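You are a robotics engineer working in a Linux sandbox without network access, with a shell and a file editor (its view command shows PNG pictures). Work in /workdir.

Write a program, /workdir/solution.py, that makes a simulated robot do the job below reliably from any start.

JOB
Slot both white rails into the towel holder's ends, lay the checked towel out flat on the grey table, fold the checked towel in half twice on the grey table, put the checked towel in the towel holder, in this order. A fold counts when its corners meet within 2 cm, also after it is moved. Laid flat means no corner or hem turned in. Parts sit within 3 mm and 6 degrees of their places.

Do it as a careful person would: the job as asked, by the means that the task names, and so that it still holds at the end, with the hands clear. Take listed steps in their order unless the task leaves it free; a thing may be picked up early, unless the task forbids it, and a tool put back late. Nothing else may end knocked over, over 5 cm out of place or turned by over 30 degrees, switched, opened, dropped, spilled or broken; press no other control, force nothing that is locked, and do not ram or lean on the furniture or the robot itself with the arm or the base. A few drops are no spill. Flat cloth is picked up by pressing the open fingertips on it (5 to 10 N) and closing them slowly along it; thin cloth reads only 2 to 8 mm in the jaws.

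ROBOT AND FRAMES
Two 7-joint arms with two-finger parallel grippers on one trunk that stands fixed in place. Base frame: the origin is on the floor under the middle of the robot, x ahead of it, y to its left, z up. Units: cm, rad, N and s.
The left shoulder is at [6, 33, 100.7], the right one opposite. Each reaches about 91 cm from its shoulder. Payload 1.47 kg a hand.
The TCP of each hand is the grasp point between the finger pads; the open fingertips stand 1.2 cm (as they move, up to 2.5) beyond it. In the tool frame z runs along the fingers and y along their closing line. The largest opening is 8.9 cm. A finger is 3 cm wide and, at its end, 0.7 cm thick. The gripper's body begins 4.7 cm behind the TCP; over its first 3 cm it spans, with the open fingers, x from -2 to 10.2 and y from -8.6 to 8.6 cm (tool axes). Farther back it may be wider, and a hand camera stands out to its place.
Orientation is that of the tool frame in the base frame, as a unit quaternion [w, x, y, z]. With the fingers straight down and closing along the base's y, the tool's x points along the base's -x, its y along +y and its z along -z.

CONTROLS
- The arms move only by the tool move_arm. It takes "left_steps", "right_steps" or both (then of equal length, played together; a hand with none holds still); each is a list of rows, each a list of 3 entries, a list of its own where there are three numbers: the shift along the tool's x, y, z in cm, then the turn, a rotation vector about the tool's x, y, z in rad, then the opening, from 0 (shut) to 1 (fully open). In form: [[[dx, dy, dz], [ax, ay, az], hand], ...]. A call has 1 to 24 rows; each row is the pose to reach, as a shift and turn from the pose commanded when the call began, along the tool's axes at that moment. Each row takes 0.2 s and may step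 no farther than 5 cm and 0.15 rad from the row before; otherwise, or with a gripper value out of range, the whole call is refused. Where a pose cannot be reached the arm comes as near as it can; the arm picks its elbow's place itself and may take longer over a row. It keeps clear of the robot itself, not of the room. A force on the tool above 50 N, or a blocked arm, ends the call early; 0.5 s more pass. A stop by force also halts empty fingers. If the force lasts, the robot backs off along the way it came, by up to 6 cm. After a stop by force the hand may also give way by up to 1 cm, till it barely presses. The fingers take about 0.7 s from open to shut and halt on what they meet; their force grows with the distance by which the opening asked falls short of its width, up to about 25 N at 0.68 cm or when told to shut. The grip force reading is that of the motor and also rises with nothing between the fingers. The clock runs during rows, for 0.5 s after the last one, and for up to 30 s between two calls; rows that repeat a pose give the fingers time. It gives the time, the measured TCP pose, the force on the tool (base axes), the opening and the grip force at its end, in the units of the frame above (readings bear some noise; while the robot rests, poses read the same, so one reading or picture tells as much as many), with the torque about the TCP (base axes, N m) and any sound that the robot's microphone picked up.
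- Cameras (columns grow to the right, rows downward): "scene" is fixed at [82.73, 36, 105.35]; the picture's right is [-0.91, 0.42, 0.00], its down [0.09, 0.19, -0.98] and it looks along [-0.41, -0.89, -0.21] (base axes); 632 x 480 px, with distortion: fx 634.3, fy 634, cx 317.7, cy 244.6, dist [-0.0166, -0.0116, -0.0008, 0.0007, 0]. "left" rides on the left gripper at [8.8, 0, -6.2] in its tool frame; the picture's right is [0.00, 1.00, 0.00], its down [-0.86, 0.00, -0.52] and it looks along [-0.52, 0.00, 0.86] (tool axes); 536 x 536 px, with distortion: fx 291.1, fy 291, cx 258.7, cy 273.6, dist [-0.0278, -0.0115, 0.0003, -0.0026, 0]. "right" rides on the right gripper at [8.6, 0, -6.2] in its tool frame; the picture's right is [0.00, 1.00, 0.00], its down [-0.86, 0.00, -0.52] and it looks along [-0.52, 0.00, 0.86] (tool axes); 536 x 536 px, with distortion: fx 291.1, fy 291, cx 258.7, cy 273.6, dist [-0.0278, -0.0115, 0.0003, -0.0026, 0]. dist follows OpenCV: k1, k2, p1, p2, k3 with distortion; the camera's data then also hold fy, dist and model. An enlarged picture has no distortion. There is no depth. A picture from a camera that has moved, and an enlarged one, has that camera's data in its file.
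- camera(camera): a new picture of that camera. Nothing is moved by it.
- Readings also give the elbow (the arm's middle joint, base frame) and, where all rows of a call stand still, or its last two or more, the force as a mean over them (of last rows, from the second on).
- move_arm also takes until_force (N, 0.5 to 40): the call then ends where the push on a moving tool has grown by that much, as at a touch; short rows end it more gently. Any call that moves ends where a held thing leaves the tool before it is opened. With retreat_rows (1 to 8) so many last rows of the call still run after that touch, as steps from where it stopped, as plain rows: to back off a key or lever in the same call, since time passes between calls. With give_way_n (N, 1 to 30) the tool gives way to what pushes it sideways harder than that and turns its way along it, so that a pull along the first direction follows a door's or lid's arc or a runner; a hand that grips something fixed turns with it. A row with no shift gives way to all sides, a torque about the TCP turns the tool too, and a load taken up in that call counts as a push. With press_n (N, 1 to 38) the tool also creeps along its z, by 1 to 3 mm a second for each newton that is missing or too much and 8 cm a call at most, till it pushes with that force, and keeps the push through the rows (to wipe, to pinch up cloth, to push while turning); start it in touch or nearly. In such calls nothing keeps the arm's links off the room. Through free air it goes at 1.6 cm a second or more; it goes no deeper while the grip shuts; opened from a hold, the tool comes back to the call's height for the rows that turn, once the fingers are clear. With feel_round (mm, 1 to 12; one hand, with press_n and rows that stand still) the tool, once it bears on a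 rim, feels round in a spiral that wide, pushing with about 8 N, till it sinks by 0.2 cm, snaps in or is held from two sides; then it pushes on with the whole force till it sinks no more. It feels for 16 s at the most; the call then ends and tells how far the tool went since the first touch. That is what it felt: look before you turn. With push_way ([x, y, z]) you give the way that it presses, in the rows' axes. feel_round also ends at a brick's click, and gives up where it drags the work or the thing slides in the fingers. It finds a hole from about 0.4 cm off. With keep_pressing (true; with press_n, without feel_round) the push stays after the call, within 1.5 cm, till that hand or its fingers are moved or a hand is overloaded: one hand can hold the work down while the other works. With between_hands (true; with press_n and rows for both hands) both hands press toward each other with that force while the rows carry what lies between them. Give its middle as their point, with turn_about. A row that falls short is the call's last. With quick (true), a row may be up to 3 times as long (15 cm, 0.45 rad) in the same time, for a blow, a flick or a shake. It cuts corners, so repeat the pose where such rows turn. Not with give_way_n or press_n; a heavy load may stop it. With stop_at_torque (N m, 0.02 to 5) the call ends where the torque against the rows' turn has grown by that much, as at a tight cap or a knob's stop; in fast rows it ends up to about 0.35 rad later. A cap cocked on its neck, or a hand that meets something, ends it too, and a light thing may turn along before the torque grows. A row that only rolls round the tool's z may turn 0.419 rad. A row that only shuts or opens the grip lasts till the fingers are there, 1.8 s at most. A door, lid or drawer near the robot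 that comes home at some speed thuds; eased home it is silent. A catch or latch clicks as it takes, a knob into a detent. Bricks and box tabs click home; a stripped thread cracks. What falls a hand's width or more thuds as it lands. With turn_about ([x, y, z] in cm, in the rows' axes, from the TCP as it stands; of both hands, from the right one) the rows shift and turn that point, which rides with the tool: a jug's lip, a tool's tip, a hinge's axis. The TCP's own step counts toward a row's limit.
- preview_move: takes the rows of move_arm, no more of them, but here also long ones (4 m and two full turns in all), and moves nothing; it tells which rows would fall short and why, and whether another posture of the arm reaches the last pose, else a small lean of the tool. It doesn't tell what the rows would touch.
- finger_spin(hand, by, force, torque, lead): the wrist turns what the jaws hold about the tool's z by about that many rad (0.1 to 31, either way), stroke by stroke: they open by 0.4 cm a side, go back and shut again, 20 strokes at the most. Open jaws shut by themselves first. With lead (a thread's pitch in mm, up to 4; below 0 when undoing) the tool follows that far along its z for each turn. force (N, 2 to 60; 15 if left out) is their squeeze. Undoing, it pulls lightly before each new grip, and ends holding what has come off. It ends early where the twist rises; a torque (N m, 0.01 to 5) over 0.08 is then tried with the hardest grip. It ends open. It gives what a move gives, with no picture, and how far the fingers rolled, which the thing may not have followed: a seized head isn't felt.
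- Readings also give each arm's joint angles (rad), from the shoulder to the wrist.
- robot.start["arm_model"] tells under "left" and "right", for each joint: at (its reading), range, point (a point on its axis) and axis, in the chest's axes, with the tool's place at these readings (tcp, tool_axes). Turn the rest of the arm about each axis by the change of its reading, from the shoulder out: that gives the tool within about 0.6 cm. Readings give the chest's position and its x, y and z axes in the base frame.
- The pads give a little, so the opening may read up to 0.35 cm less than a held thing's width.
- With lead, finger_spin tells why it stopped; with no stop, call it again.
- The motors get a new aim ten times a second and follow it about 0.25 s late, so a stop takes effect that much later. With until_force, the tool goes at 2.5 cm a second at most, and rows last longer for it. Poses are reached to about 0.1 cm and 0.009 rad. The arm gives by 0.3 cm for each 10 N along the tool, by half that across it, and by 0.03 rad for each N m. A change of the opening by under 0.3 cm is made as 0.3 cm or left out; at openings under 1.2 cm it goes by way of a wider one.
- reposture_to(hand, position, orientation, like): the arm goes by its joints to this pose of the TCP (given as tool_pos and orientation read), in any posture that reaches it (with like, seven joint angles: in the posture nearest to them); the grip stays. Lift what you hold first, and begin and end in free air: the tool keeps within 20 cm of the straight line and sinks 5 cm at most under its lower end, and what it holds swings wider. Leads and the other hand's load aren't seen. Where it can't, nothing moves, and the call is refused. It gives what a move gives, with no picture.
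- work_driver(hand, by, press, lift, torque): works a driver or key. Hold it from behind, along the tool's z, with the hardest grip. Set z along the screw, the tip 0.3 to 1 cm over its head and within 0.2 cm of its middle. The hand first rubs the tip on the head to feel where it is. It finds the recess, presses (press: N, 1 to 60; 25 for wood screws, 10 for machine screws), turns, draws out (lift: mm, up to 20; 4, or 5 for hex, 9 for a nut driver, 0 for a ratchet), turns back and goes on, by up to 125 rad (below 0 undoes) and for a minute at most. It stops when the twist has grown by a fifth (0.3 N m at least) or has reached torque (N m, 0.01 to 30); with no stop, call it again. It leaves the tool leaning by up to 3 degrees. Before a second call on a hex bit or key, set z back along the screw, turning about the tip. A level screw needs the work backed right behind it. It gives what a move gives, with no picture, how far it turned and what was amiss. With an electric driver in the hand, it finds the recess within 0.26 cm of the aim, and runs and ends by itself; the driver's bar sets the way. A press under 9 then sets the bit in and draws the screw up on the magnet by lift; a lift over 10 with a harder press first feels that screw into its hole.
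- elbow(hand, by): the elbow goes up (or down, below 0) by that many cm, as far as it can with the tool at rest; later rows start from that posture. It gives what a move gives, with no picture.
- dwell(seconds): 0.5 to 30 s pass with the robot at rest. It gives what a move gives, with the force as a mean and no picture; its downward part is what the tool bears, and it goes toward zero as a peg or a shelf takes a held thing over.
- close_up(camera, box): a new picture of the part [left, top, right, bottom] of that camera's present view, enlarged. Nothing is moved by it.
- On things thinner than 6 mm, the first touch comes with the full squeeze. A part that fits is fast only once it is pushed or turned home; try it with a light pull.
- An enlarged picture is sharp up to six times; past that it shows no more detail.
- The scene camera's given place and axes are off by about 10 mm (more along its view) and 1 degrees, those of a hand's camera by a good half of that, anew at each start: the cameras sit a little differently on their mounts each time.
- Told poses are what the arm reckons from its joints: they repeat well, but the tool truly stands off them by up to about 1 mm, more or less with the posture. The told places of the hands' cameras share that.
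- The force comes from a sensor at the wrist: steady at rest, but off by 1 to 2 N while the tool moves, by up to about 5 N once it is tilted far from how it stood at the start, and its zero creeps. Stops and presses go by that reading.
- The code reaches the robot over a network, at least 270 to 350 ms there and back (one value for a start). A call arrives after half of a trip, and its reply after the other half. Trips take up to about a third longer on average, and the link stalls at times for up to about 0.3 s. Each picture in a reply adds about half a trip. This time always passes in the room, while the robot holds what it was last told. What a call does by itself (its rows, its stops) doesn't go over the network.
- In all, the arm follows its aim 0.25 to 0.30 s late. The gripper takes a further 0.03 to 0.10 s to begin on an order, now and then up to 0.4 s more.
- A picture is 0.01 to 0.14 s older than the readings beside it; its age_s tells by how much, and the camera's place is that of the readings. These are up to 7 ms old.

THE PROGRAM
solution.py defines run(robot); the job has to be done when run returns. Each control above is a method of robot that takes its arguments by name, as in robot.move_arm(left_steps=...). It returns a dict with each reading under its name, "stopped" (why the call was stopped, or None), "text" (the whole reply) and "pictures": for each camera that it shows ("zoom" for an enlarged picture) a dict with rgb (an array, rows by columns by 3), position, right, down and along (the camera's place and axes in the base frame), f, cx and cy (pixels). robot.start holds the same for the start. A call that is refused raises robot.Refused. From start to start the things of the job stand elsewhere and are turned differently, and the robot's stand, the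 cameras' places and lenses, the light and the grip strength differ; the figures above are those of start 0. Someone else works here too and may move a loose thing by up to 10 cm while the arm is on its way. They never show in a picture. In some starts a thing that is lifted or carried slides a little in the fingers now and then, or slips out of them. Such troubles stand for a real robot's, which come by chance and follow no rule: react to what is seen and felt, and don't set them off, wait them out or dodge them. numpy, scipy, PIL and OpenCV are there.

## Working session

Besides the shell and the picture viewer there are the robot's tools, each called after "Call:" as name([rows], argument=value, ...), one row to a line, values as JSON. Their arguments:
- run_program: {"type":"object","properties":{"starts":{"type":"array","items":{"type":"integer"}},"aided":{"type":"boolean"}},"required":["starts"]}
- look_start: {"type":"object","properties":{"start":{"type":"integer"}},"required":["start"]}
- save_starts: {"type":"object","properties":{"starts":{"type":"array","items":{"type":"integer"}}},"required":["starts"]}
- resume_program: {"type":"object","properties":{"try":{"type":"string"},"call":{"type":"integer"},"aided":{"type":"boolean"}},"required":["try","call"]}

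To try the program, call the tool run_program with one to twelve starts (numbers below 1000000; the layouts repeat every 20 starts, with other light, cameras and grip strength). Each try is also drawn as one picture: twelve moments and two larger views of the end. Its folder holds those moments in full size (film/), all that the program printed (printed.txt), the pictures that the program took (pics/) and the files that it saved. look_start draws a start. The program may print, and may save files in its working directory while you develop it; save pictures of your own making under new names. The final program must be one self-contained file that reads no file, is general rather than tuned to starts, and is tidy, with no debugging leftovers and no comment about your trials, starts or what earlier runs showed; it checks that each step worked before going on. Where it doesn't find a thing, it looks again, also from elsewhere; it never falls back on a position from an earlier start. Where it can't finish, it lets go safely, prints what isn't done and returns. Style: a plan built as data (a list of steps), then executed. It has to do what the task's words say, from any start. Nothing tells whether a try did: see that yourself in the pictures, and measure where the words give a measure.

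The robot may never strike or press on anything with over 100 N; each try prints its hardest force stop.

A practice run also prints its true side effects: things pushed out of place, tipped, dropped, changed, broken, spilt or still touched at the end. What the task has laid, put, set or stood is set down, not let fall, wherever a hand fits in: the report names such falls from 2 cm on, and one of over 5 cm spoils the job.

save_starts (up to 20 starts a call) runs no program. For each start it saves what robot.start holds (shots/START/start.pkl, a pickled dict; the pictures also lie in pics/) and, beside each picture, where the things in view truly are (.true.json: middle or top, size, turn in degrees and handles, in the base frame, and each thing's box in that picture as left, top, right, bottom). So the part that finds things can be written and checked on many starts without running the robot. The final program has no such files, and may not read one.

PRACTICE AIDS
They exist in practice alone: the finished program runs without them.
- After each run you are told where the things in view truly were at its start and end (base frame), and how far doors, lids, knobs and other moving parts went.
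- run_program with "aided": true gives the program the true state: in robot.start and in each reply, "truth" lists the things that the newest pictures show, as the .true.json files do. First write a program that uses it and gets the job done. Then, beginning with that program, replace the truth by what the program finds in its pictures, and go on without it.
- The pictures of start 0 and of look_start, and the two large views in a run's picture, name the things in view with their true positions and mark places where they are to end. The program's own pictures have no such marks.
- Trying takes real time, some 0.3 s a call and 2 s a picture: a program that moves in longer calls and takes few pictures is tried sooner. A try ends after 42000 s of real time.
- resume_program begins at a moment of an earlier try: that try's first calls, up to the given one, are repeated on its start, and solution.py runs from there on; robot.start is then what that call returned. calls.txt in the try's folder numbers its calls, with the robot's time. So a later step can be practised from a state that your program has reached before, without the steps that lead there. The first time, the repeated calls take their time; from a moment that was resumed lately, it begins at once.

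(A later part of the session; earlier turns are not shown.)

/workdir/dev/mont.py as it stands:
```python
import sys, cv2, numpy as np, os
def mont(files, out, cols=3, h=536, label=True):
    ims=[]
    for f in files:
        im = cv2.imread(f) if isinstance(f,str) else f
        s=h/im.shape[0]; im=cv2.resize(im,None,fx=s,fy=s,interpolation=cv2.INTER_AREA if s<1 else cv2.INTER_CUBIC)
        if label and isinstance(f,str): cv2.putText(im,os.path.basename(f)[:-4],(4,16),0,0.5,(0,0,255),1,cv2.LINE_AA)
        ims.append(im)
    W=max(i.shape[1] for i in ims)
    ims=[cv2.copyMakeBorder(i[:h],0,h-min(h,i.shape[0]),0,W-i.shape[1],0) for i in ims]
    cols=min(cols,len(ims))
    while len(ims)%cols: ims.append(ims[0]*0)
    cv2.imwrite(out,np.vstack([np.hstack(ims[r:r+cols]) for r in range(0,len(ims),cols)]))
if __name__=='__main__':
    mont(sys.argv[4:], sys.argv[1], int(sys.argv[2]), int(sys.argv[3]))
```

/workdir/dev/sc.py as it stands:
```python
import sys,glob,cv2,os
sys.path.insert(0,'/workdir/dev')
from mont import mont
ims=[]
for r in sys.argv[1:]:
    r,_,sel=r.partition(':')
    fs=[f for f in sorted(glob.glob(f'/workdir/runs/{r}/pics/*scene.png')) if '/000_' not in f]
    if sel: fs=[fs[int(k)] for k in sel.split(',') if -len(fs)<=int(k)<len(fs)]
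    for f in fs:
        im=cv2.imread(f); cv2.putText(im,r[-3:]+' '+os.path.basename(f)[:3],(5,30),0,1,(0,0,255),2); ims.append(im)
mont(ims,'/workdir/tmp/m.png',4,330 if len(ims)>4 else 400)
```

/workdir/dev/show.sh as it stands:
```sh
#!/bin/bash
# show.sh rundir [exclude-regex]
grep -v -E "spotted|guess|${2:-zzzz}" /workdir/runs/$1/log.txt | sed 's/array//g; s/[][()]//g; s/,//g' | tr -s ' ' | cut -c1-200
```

View /workdir/tmp/m.png

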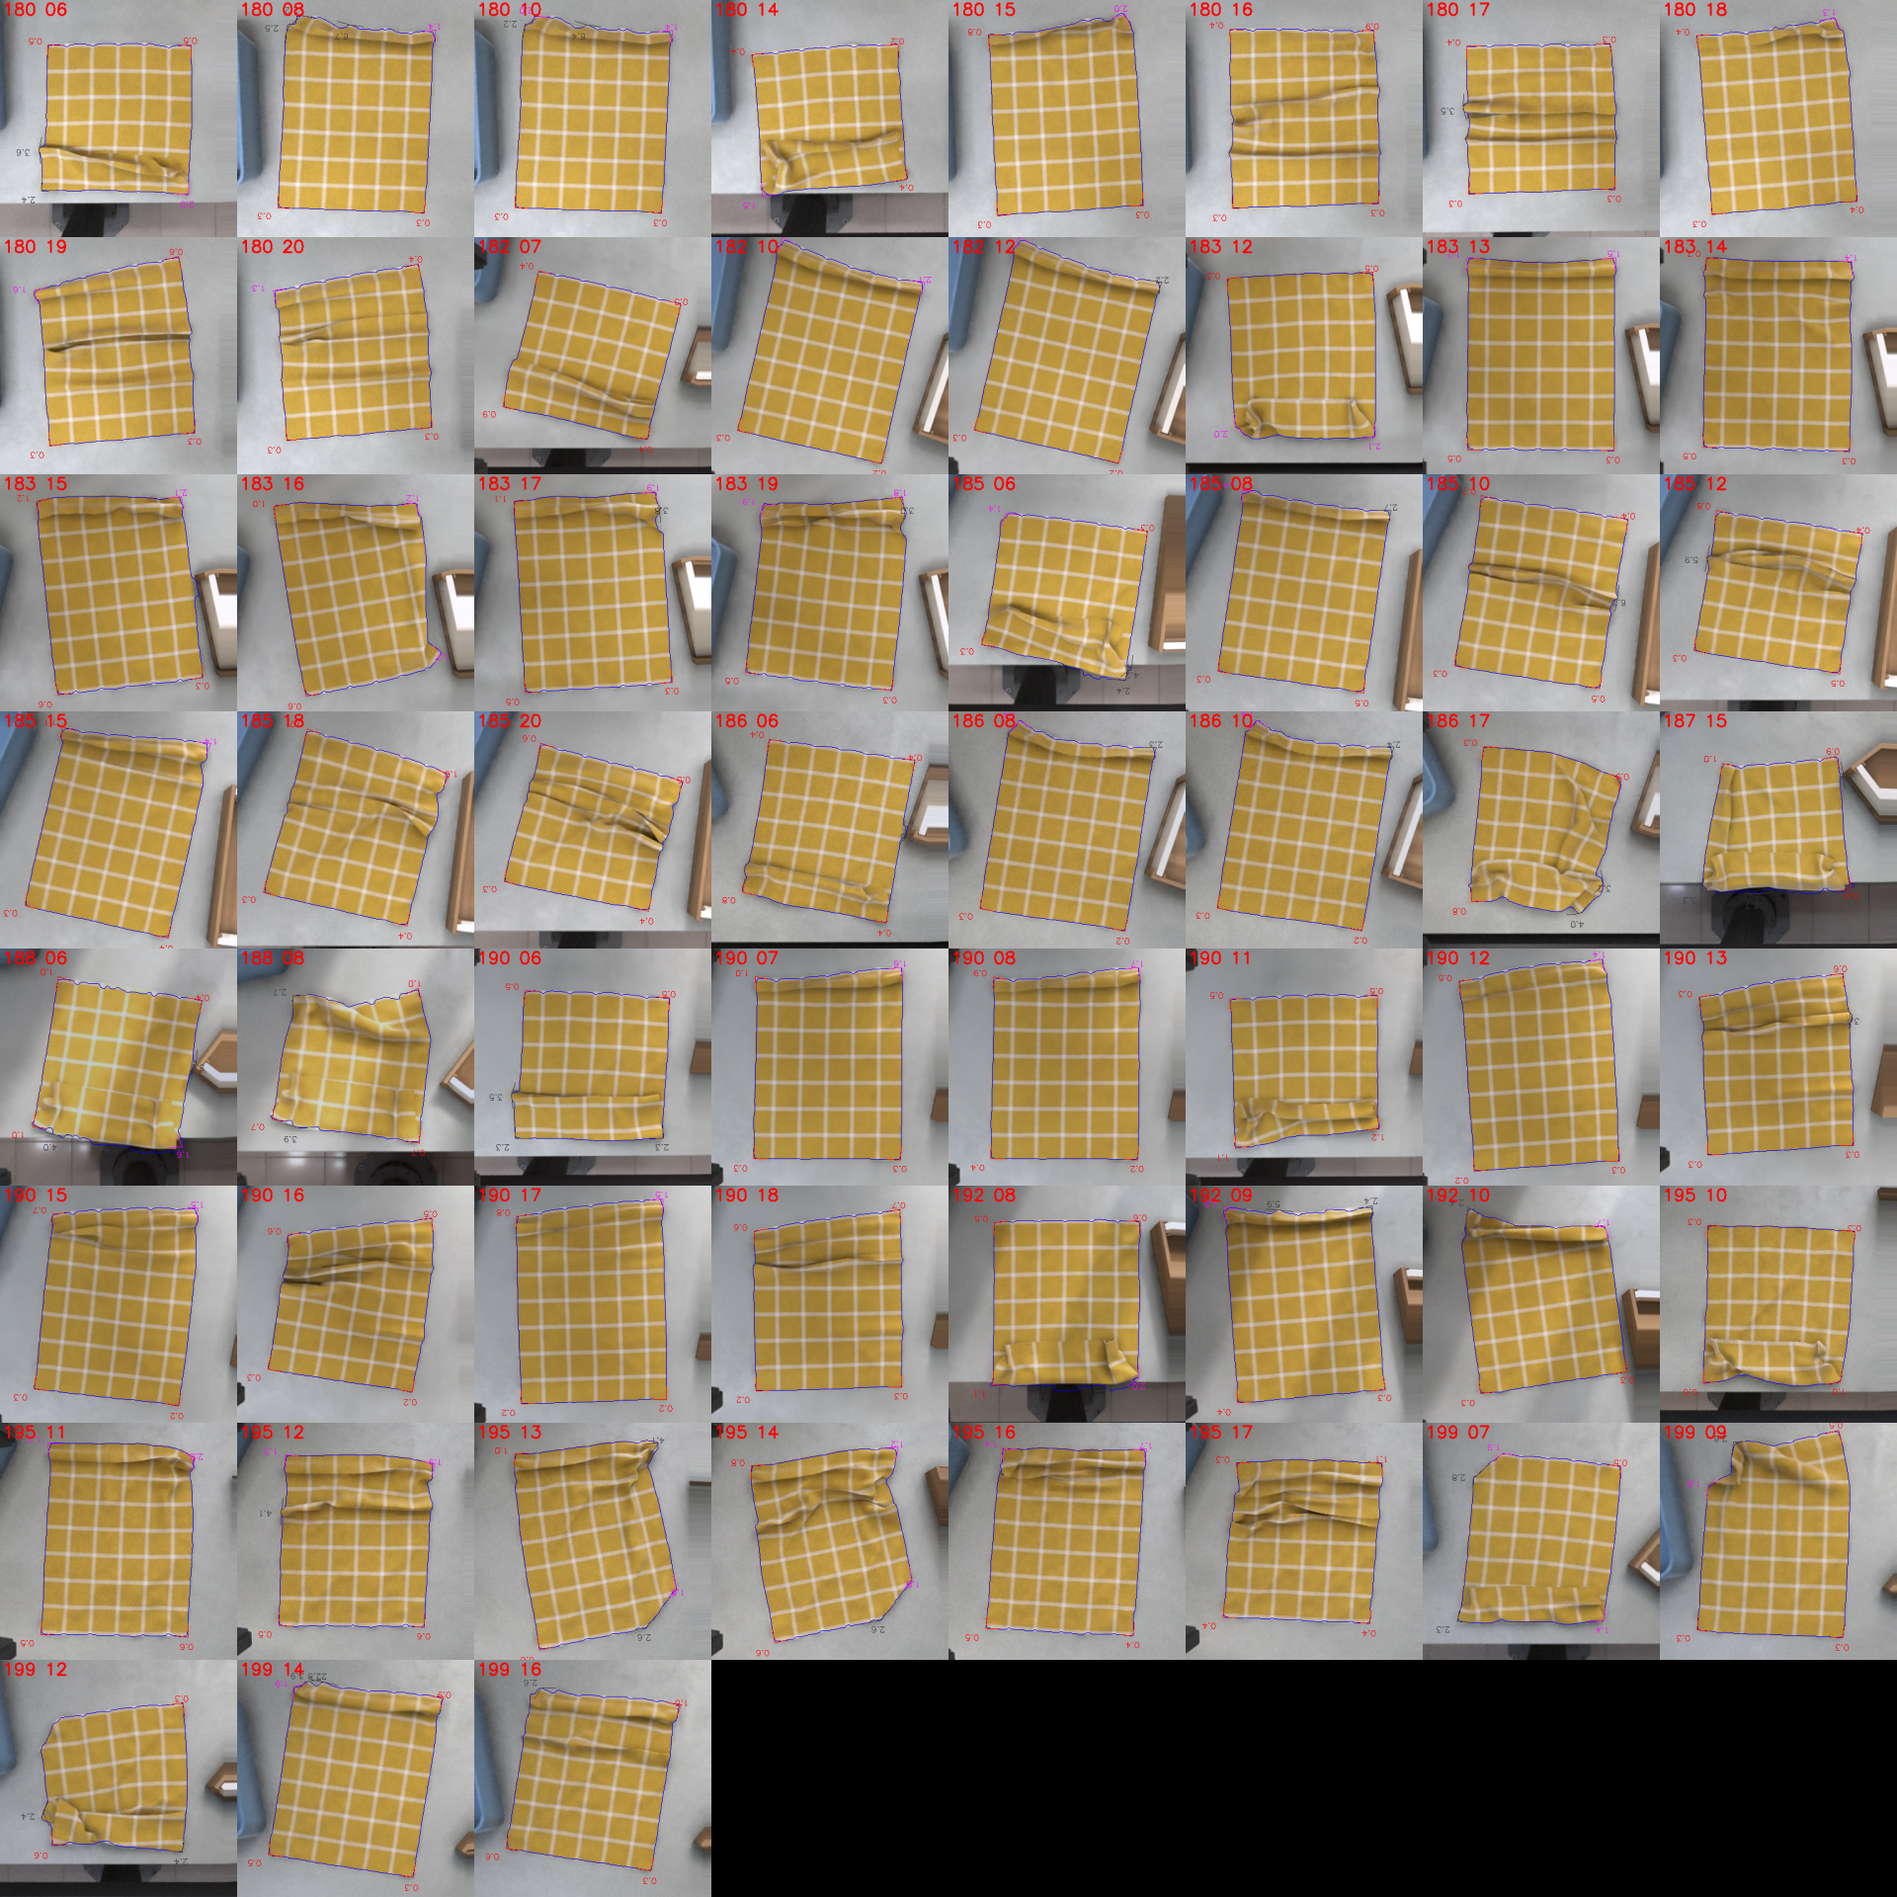

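```bash
cd /workdir; for s in 190 183; do bash dev/show.sh 057_start$s "^spot|^cloth|^hem" | sed -n '/STEP lay the towel flat/,$p' | head -16 | cut -c1-170; done; ls runs/057_start190/pics | grep scene | tr '\n' ' '; python3 dev/sc.py 057_start190:0,1 057_start183:0,1 057_start182:0,1 057_start192:0,1
```

```text
STEP lay the towel flat 264.8
 TRUTH 11.4 -18.0 0.1 12.9 15.2 0.2 -11.0 18.0 0.1 -13.2 -15.2 0.3 48.23 -18.25 0.7 75.9 pairs 24.8 24.1 33.1 33.2 42.3 40. 
flat? 33.84 32.54 32.63 33.76 1.01 0.74 0.43 0.42 0.36 27.77 -0.32 27.31 -34.16 59.8 -36.02 61.39 -3.43
relay 60.66 -19.25 -0.06 {'left': 1.7 'right': 1.7} -7.07
pinch 'left' 57.66 -4.3 74.07 0.33 7.6 0.01 -0.01 'right' 55.94 -33.95 74.16 0.33 7.1 0.01 -0. 
 moved 290.0 'left' 52.17 -3.96 85.31 0.26 'right' 50.54 -33.44 85.59 0.26
 moved 293.6 'left' 44.18 -2.4 122.31 0.26 'right' 44.1 -31.9 122.12 0.26
 moved 303.7 'left' 21.02 -2.42 118.96 0.26 'right' 21. -31.98 119.02 0.26
 moved 311.3 'left' 65.91 -2.33 78.11 0.26 'right' 65.9 -31.97 78.45 0.26
 moved 313.8 'left' 63.09 -2.49 74.38 0.26 'right' 62.99 -31.89 74.41 0.26
 TRUTH 20.2 -16.6 0.2 20.2 16.0 0.2 -20.1 17.0 0.1 -20.4 -16.3 0.1 44.38 -17.27 0.87 76.0 pairs 40.6 40.3 32.6 33.3 52.5 51.9
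slid 'left' 73.1 -2.65 74.76 -1.2 -0.2 5.9 0.22 0. 'right' 73.25 -31.85 74.9 -1.3 -0.2 6.1 0.22 0.01
 TRUTH 22.1 -16.6 0.3 19.9 15.9 0.8 -20.9 17.0 0.1 -21.2 -16.3 0.1 54.47 -17.4 0.89 76.1 pairs 43.3 40.8 32.6 33.3 54.6 52.2
 TRUTH 22.3 -16.7 0.2 19.8 16.0 0.8 -20.8 17.0 0.1 -21.2 -16.3 0.1 54.53 -17.4 0.89 76.1 pairs 43.5 40.6 32.8 33.3 54.7 52.2
flat? 40.12 33.52 43.58 33.09 0.78 0.25 0.37 0.39 0.45 73.72 -1.22 33.61 -0.33 33.52 -33.85 77.1 -34.14
TROUBLE Trouble"the towel's far hem does not lie open"
STEP lay the towel flat 525.4
 TRUTH -12.8 -12.0 0.2 -17.0 11.2 0.2 14.3 16.8 0.4 15.6 -16.1 0.2 46.12 -9.62 0.76 77.3 pairs 28.7 31.8 23.6 32.9 39.5 42.5
flat? 36.16 31.69 37.83 33.38 1.69 0.4 1.69 0.57 0.75 60.8 7.13 24.7 5.2 24.19 -26.48 62.01 -26.23
relay 61.44 -9.45 0.04 {'left': 1.7 'right': 1.7} -12.71
pinch 'left' 56.91 5.18 74.12 0.36 6.9 0.01 -0. 'right' 58.16 -24.48 74.14 0.33 6.6 0. 0.
 moved 553.8 'left' 51.57 4.92 85.53 0.33 'right' 52.85 -24.55 85.56 0.33
 moved 557.5 'left' 41.12 4.51 122.02 0.33 'right' 41.1 -24.72 122.08 0.33
 moved 568.7 'left' 17.01 4.59 119.03 0.33 'right' 17.05 -24.76 118.99 0.33
 moved 576.1 'left' 64.98 4.66 78.31 0.33 'right' 64.96 -24.77 78.34 0.33
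 moved 578.7 'left' 61.98 4.72 74.43 0.33 'right' 62.11 -24.75 74.46 0.26
 TRUTH -20.4 -16.5 0.1 -19.6 16.2 1.4 20.0 16.6 0.2 20.0 -16.4 0.3 43.75 -10.15 0.85 76.0 pairs 40.5 39.5 32.8 33. 52.3 51.3
slid 'left' 69.58 4.55 74.32 -1.6 -0.4 5.4 0. -0. 'right' 69.56 -24.76 74.33 -0.6 -0.5 7.7 0.01 -0. 
 TRUTH -22.2 -16.4 0.1 -21.0 16.4 1.4 21.5 16.4 0.1 21.7 -16.2 0.2 51.7 -10.05 0.91 75.7 pairs 43.9 42.5 32.8 32.6 54.6 53.7
 TRUTH -22.2 -16.5 0.1 -21.0 16.3 1.4 21.5 16.4 0.3 21.5 -16.4 0.2 51.65 -10.05 0.91 75.6 pairs 43.7 42.5 32.8 32.8 54.7 53.6
flat? 42.8 33.35 42.89 33.16 0.58 0.07 0.5 0.21 0.25 72.62 6.45 29.83 6.78 29.57 -26.57 72.46 -26.71
relay 72.44 -9.76 -0.03 {'left': 1.7 'right': 1.7} -1.89
000_scene.json 000_scene.png 147_scene.json 147_scene.png 149_scene.json 149_scene.png 222_scene.json 222_scene.png 224_scene.json 224_scene.png 255_scene.json 255_scene.png 257_scene.json 257_scene.png 289_scene.json 289_scene.png 291_scene.json 291_scene.png 322_scene.json 322_scene.png 324_scene.json 324_scene.png 
```

View /workdir/tmp/m.png

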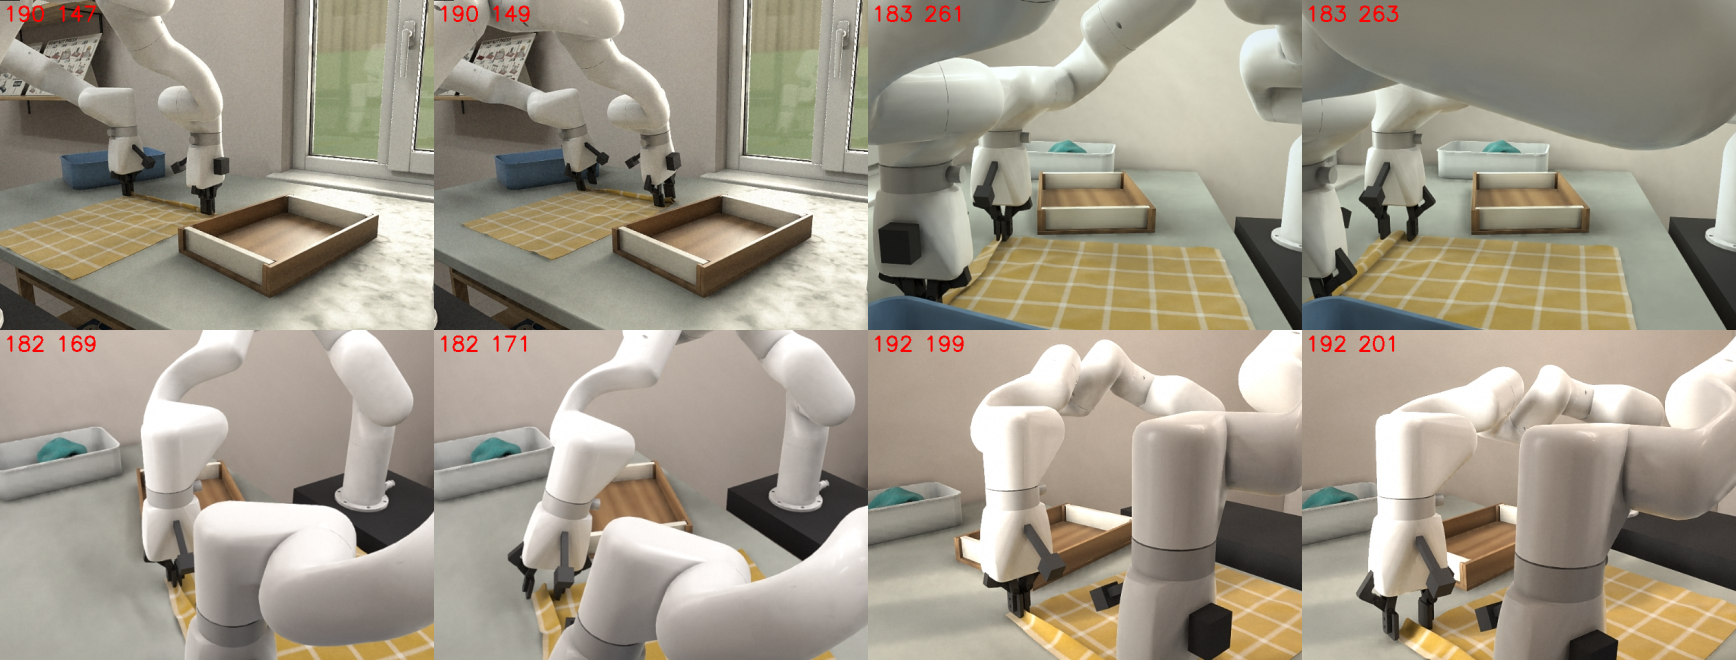

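```bash
cd /workdir; wc -l src/*; ls dev
```

```text
   76 src/00_head.py
  213 src/10_arms.py
  141 src/20_view.py
  288 src/30_holder.py
  299 src/40_rails.py
  243 src/50_cloth.py
  383 src/60_towel.py
  191 src/70_folds.py
   92 src/90_plan.py
 1926 total
base.py
build.sh
cal4.py
e1.py
e10.py
e11.py
e12.py
e2.py
e3.py
e4.py
e5.py
e6.py
e7.py
e8.py
e9.py
ed.py
f1.py
g1.py
h1.py
h2.py
h3.py
h4.py
h5.py
h6.py
h7.py
h8.py
h9.py
k1.py
k2.py
kit.py
last.sh
lay.py
log.py
mkstate.py
mock.py
mont.py
r1.py
s1.py
sc.py
short.py
show.sh
src_053
states.py
t1.py
t10.py
t11.py
t12.py
t13.py
t2.py
t20.py
t21.py
t22.py
t23.py
t24.py
t25.py
t26.py
t27.py
t3.py
t4.py
t5.py
t6.py
t7.py
t8.py
t9.py
tools.py
u1.py
u2.py
undef.py
var.py
which.py
```

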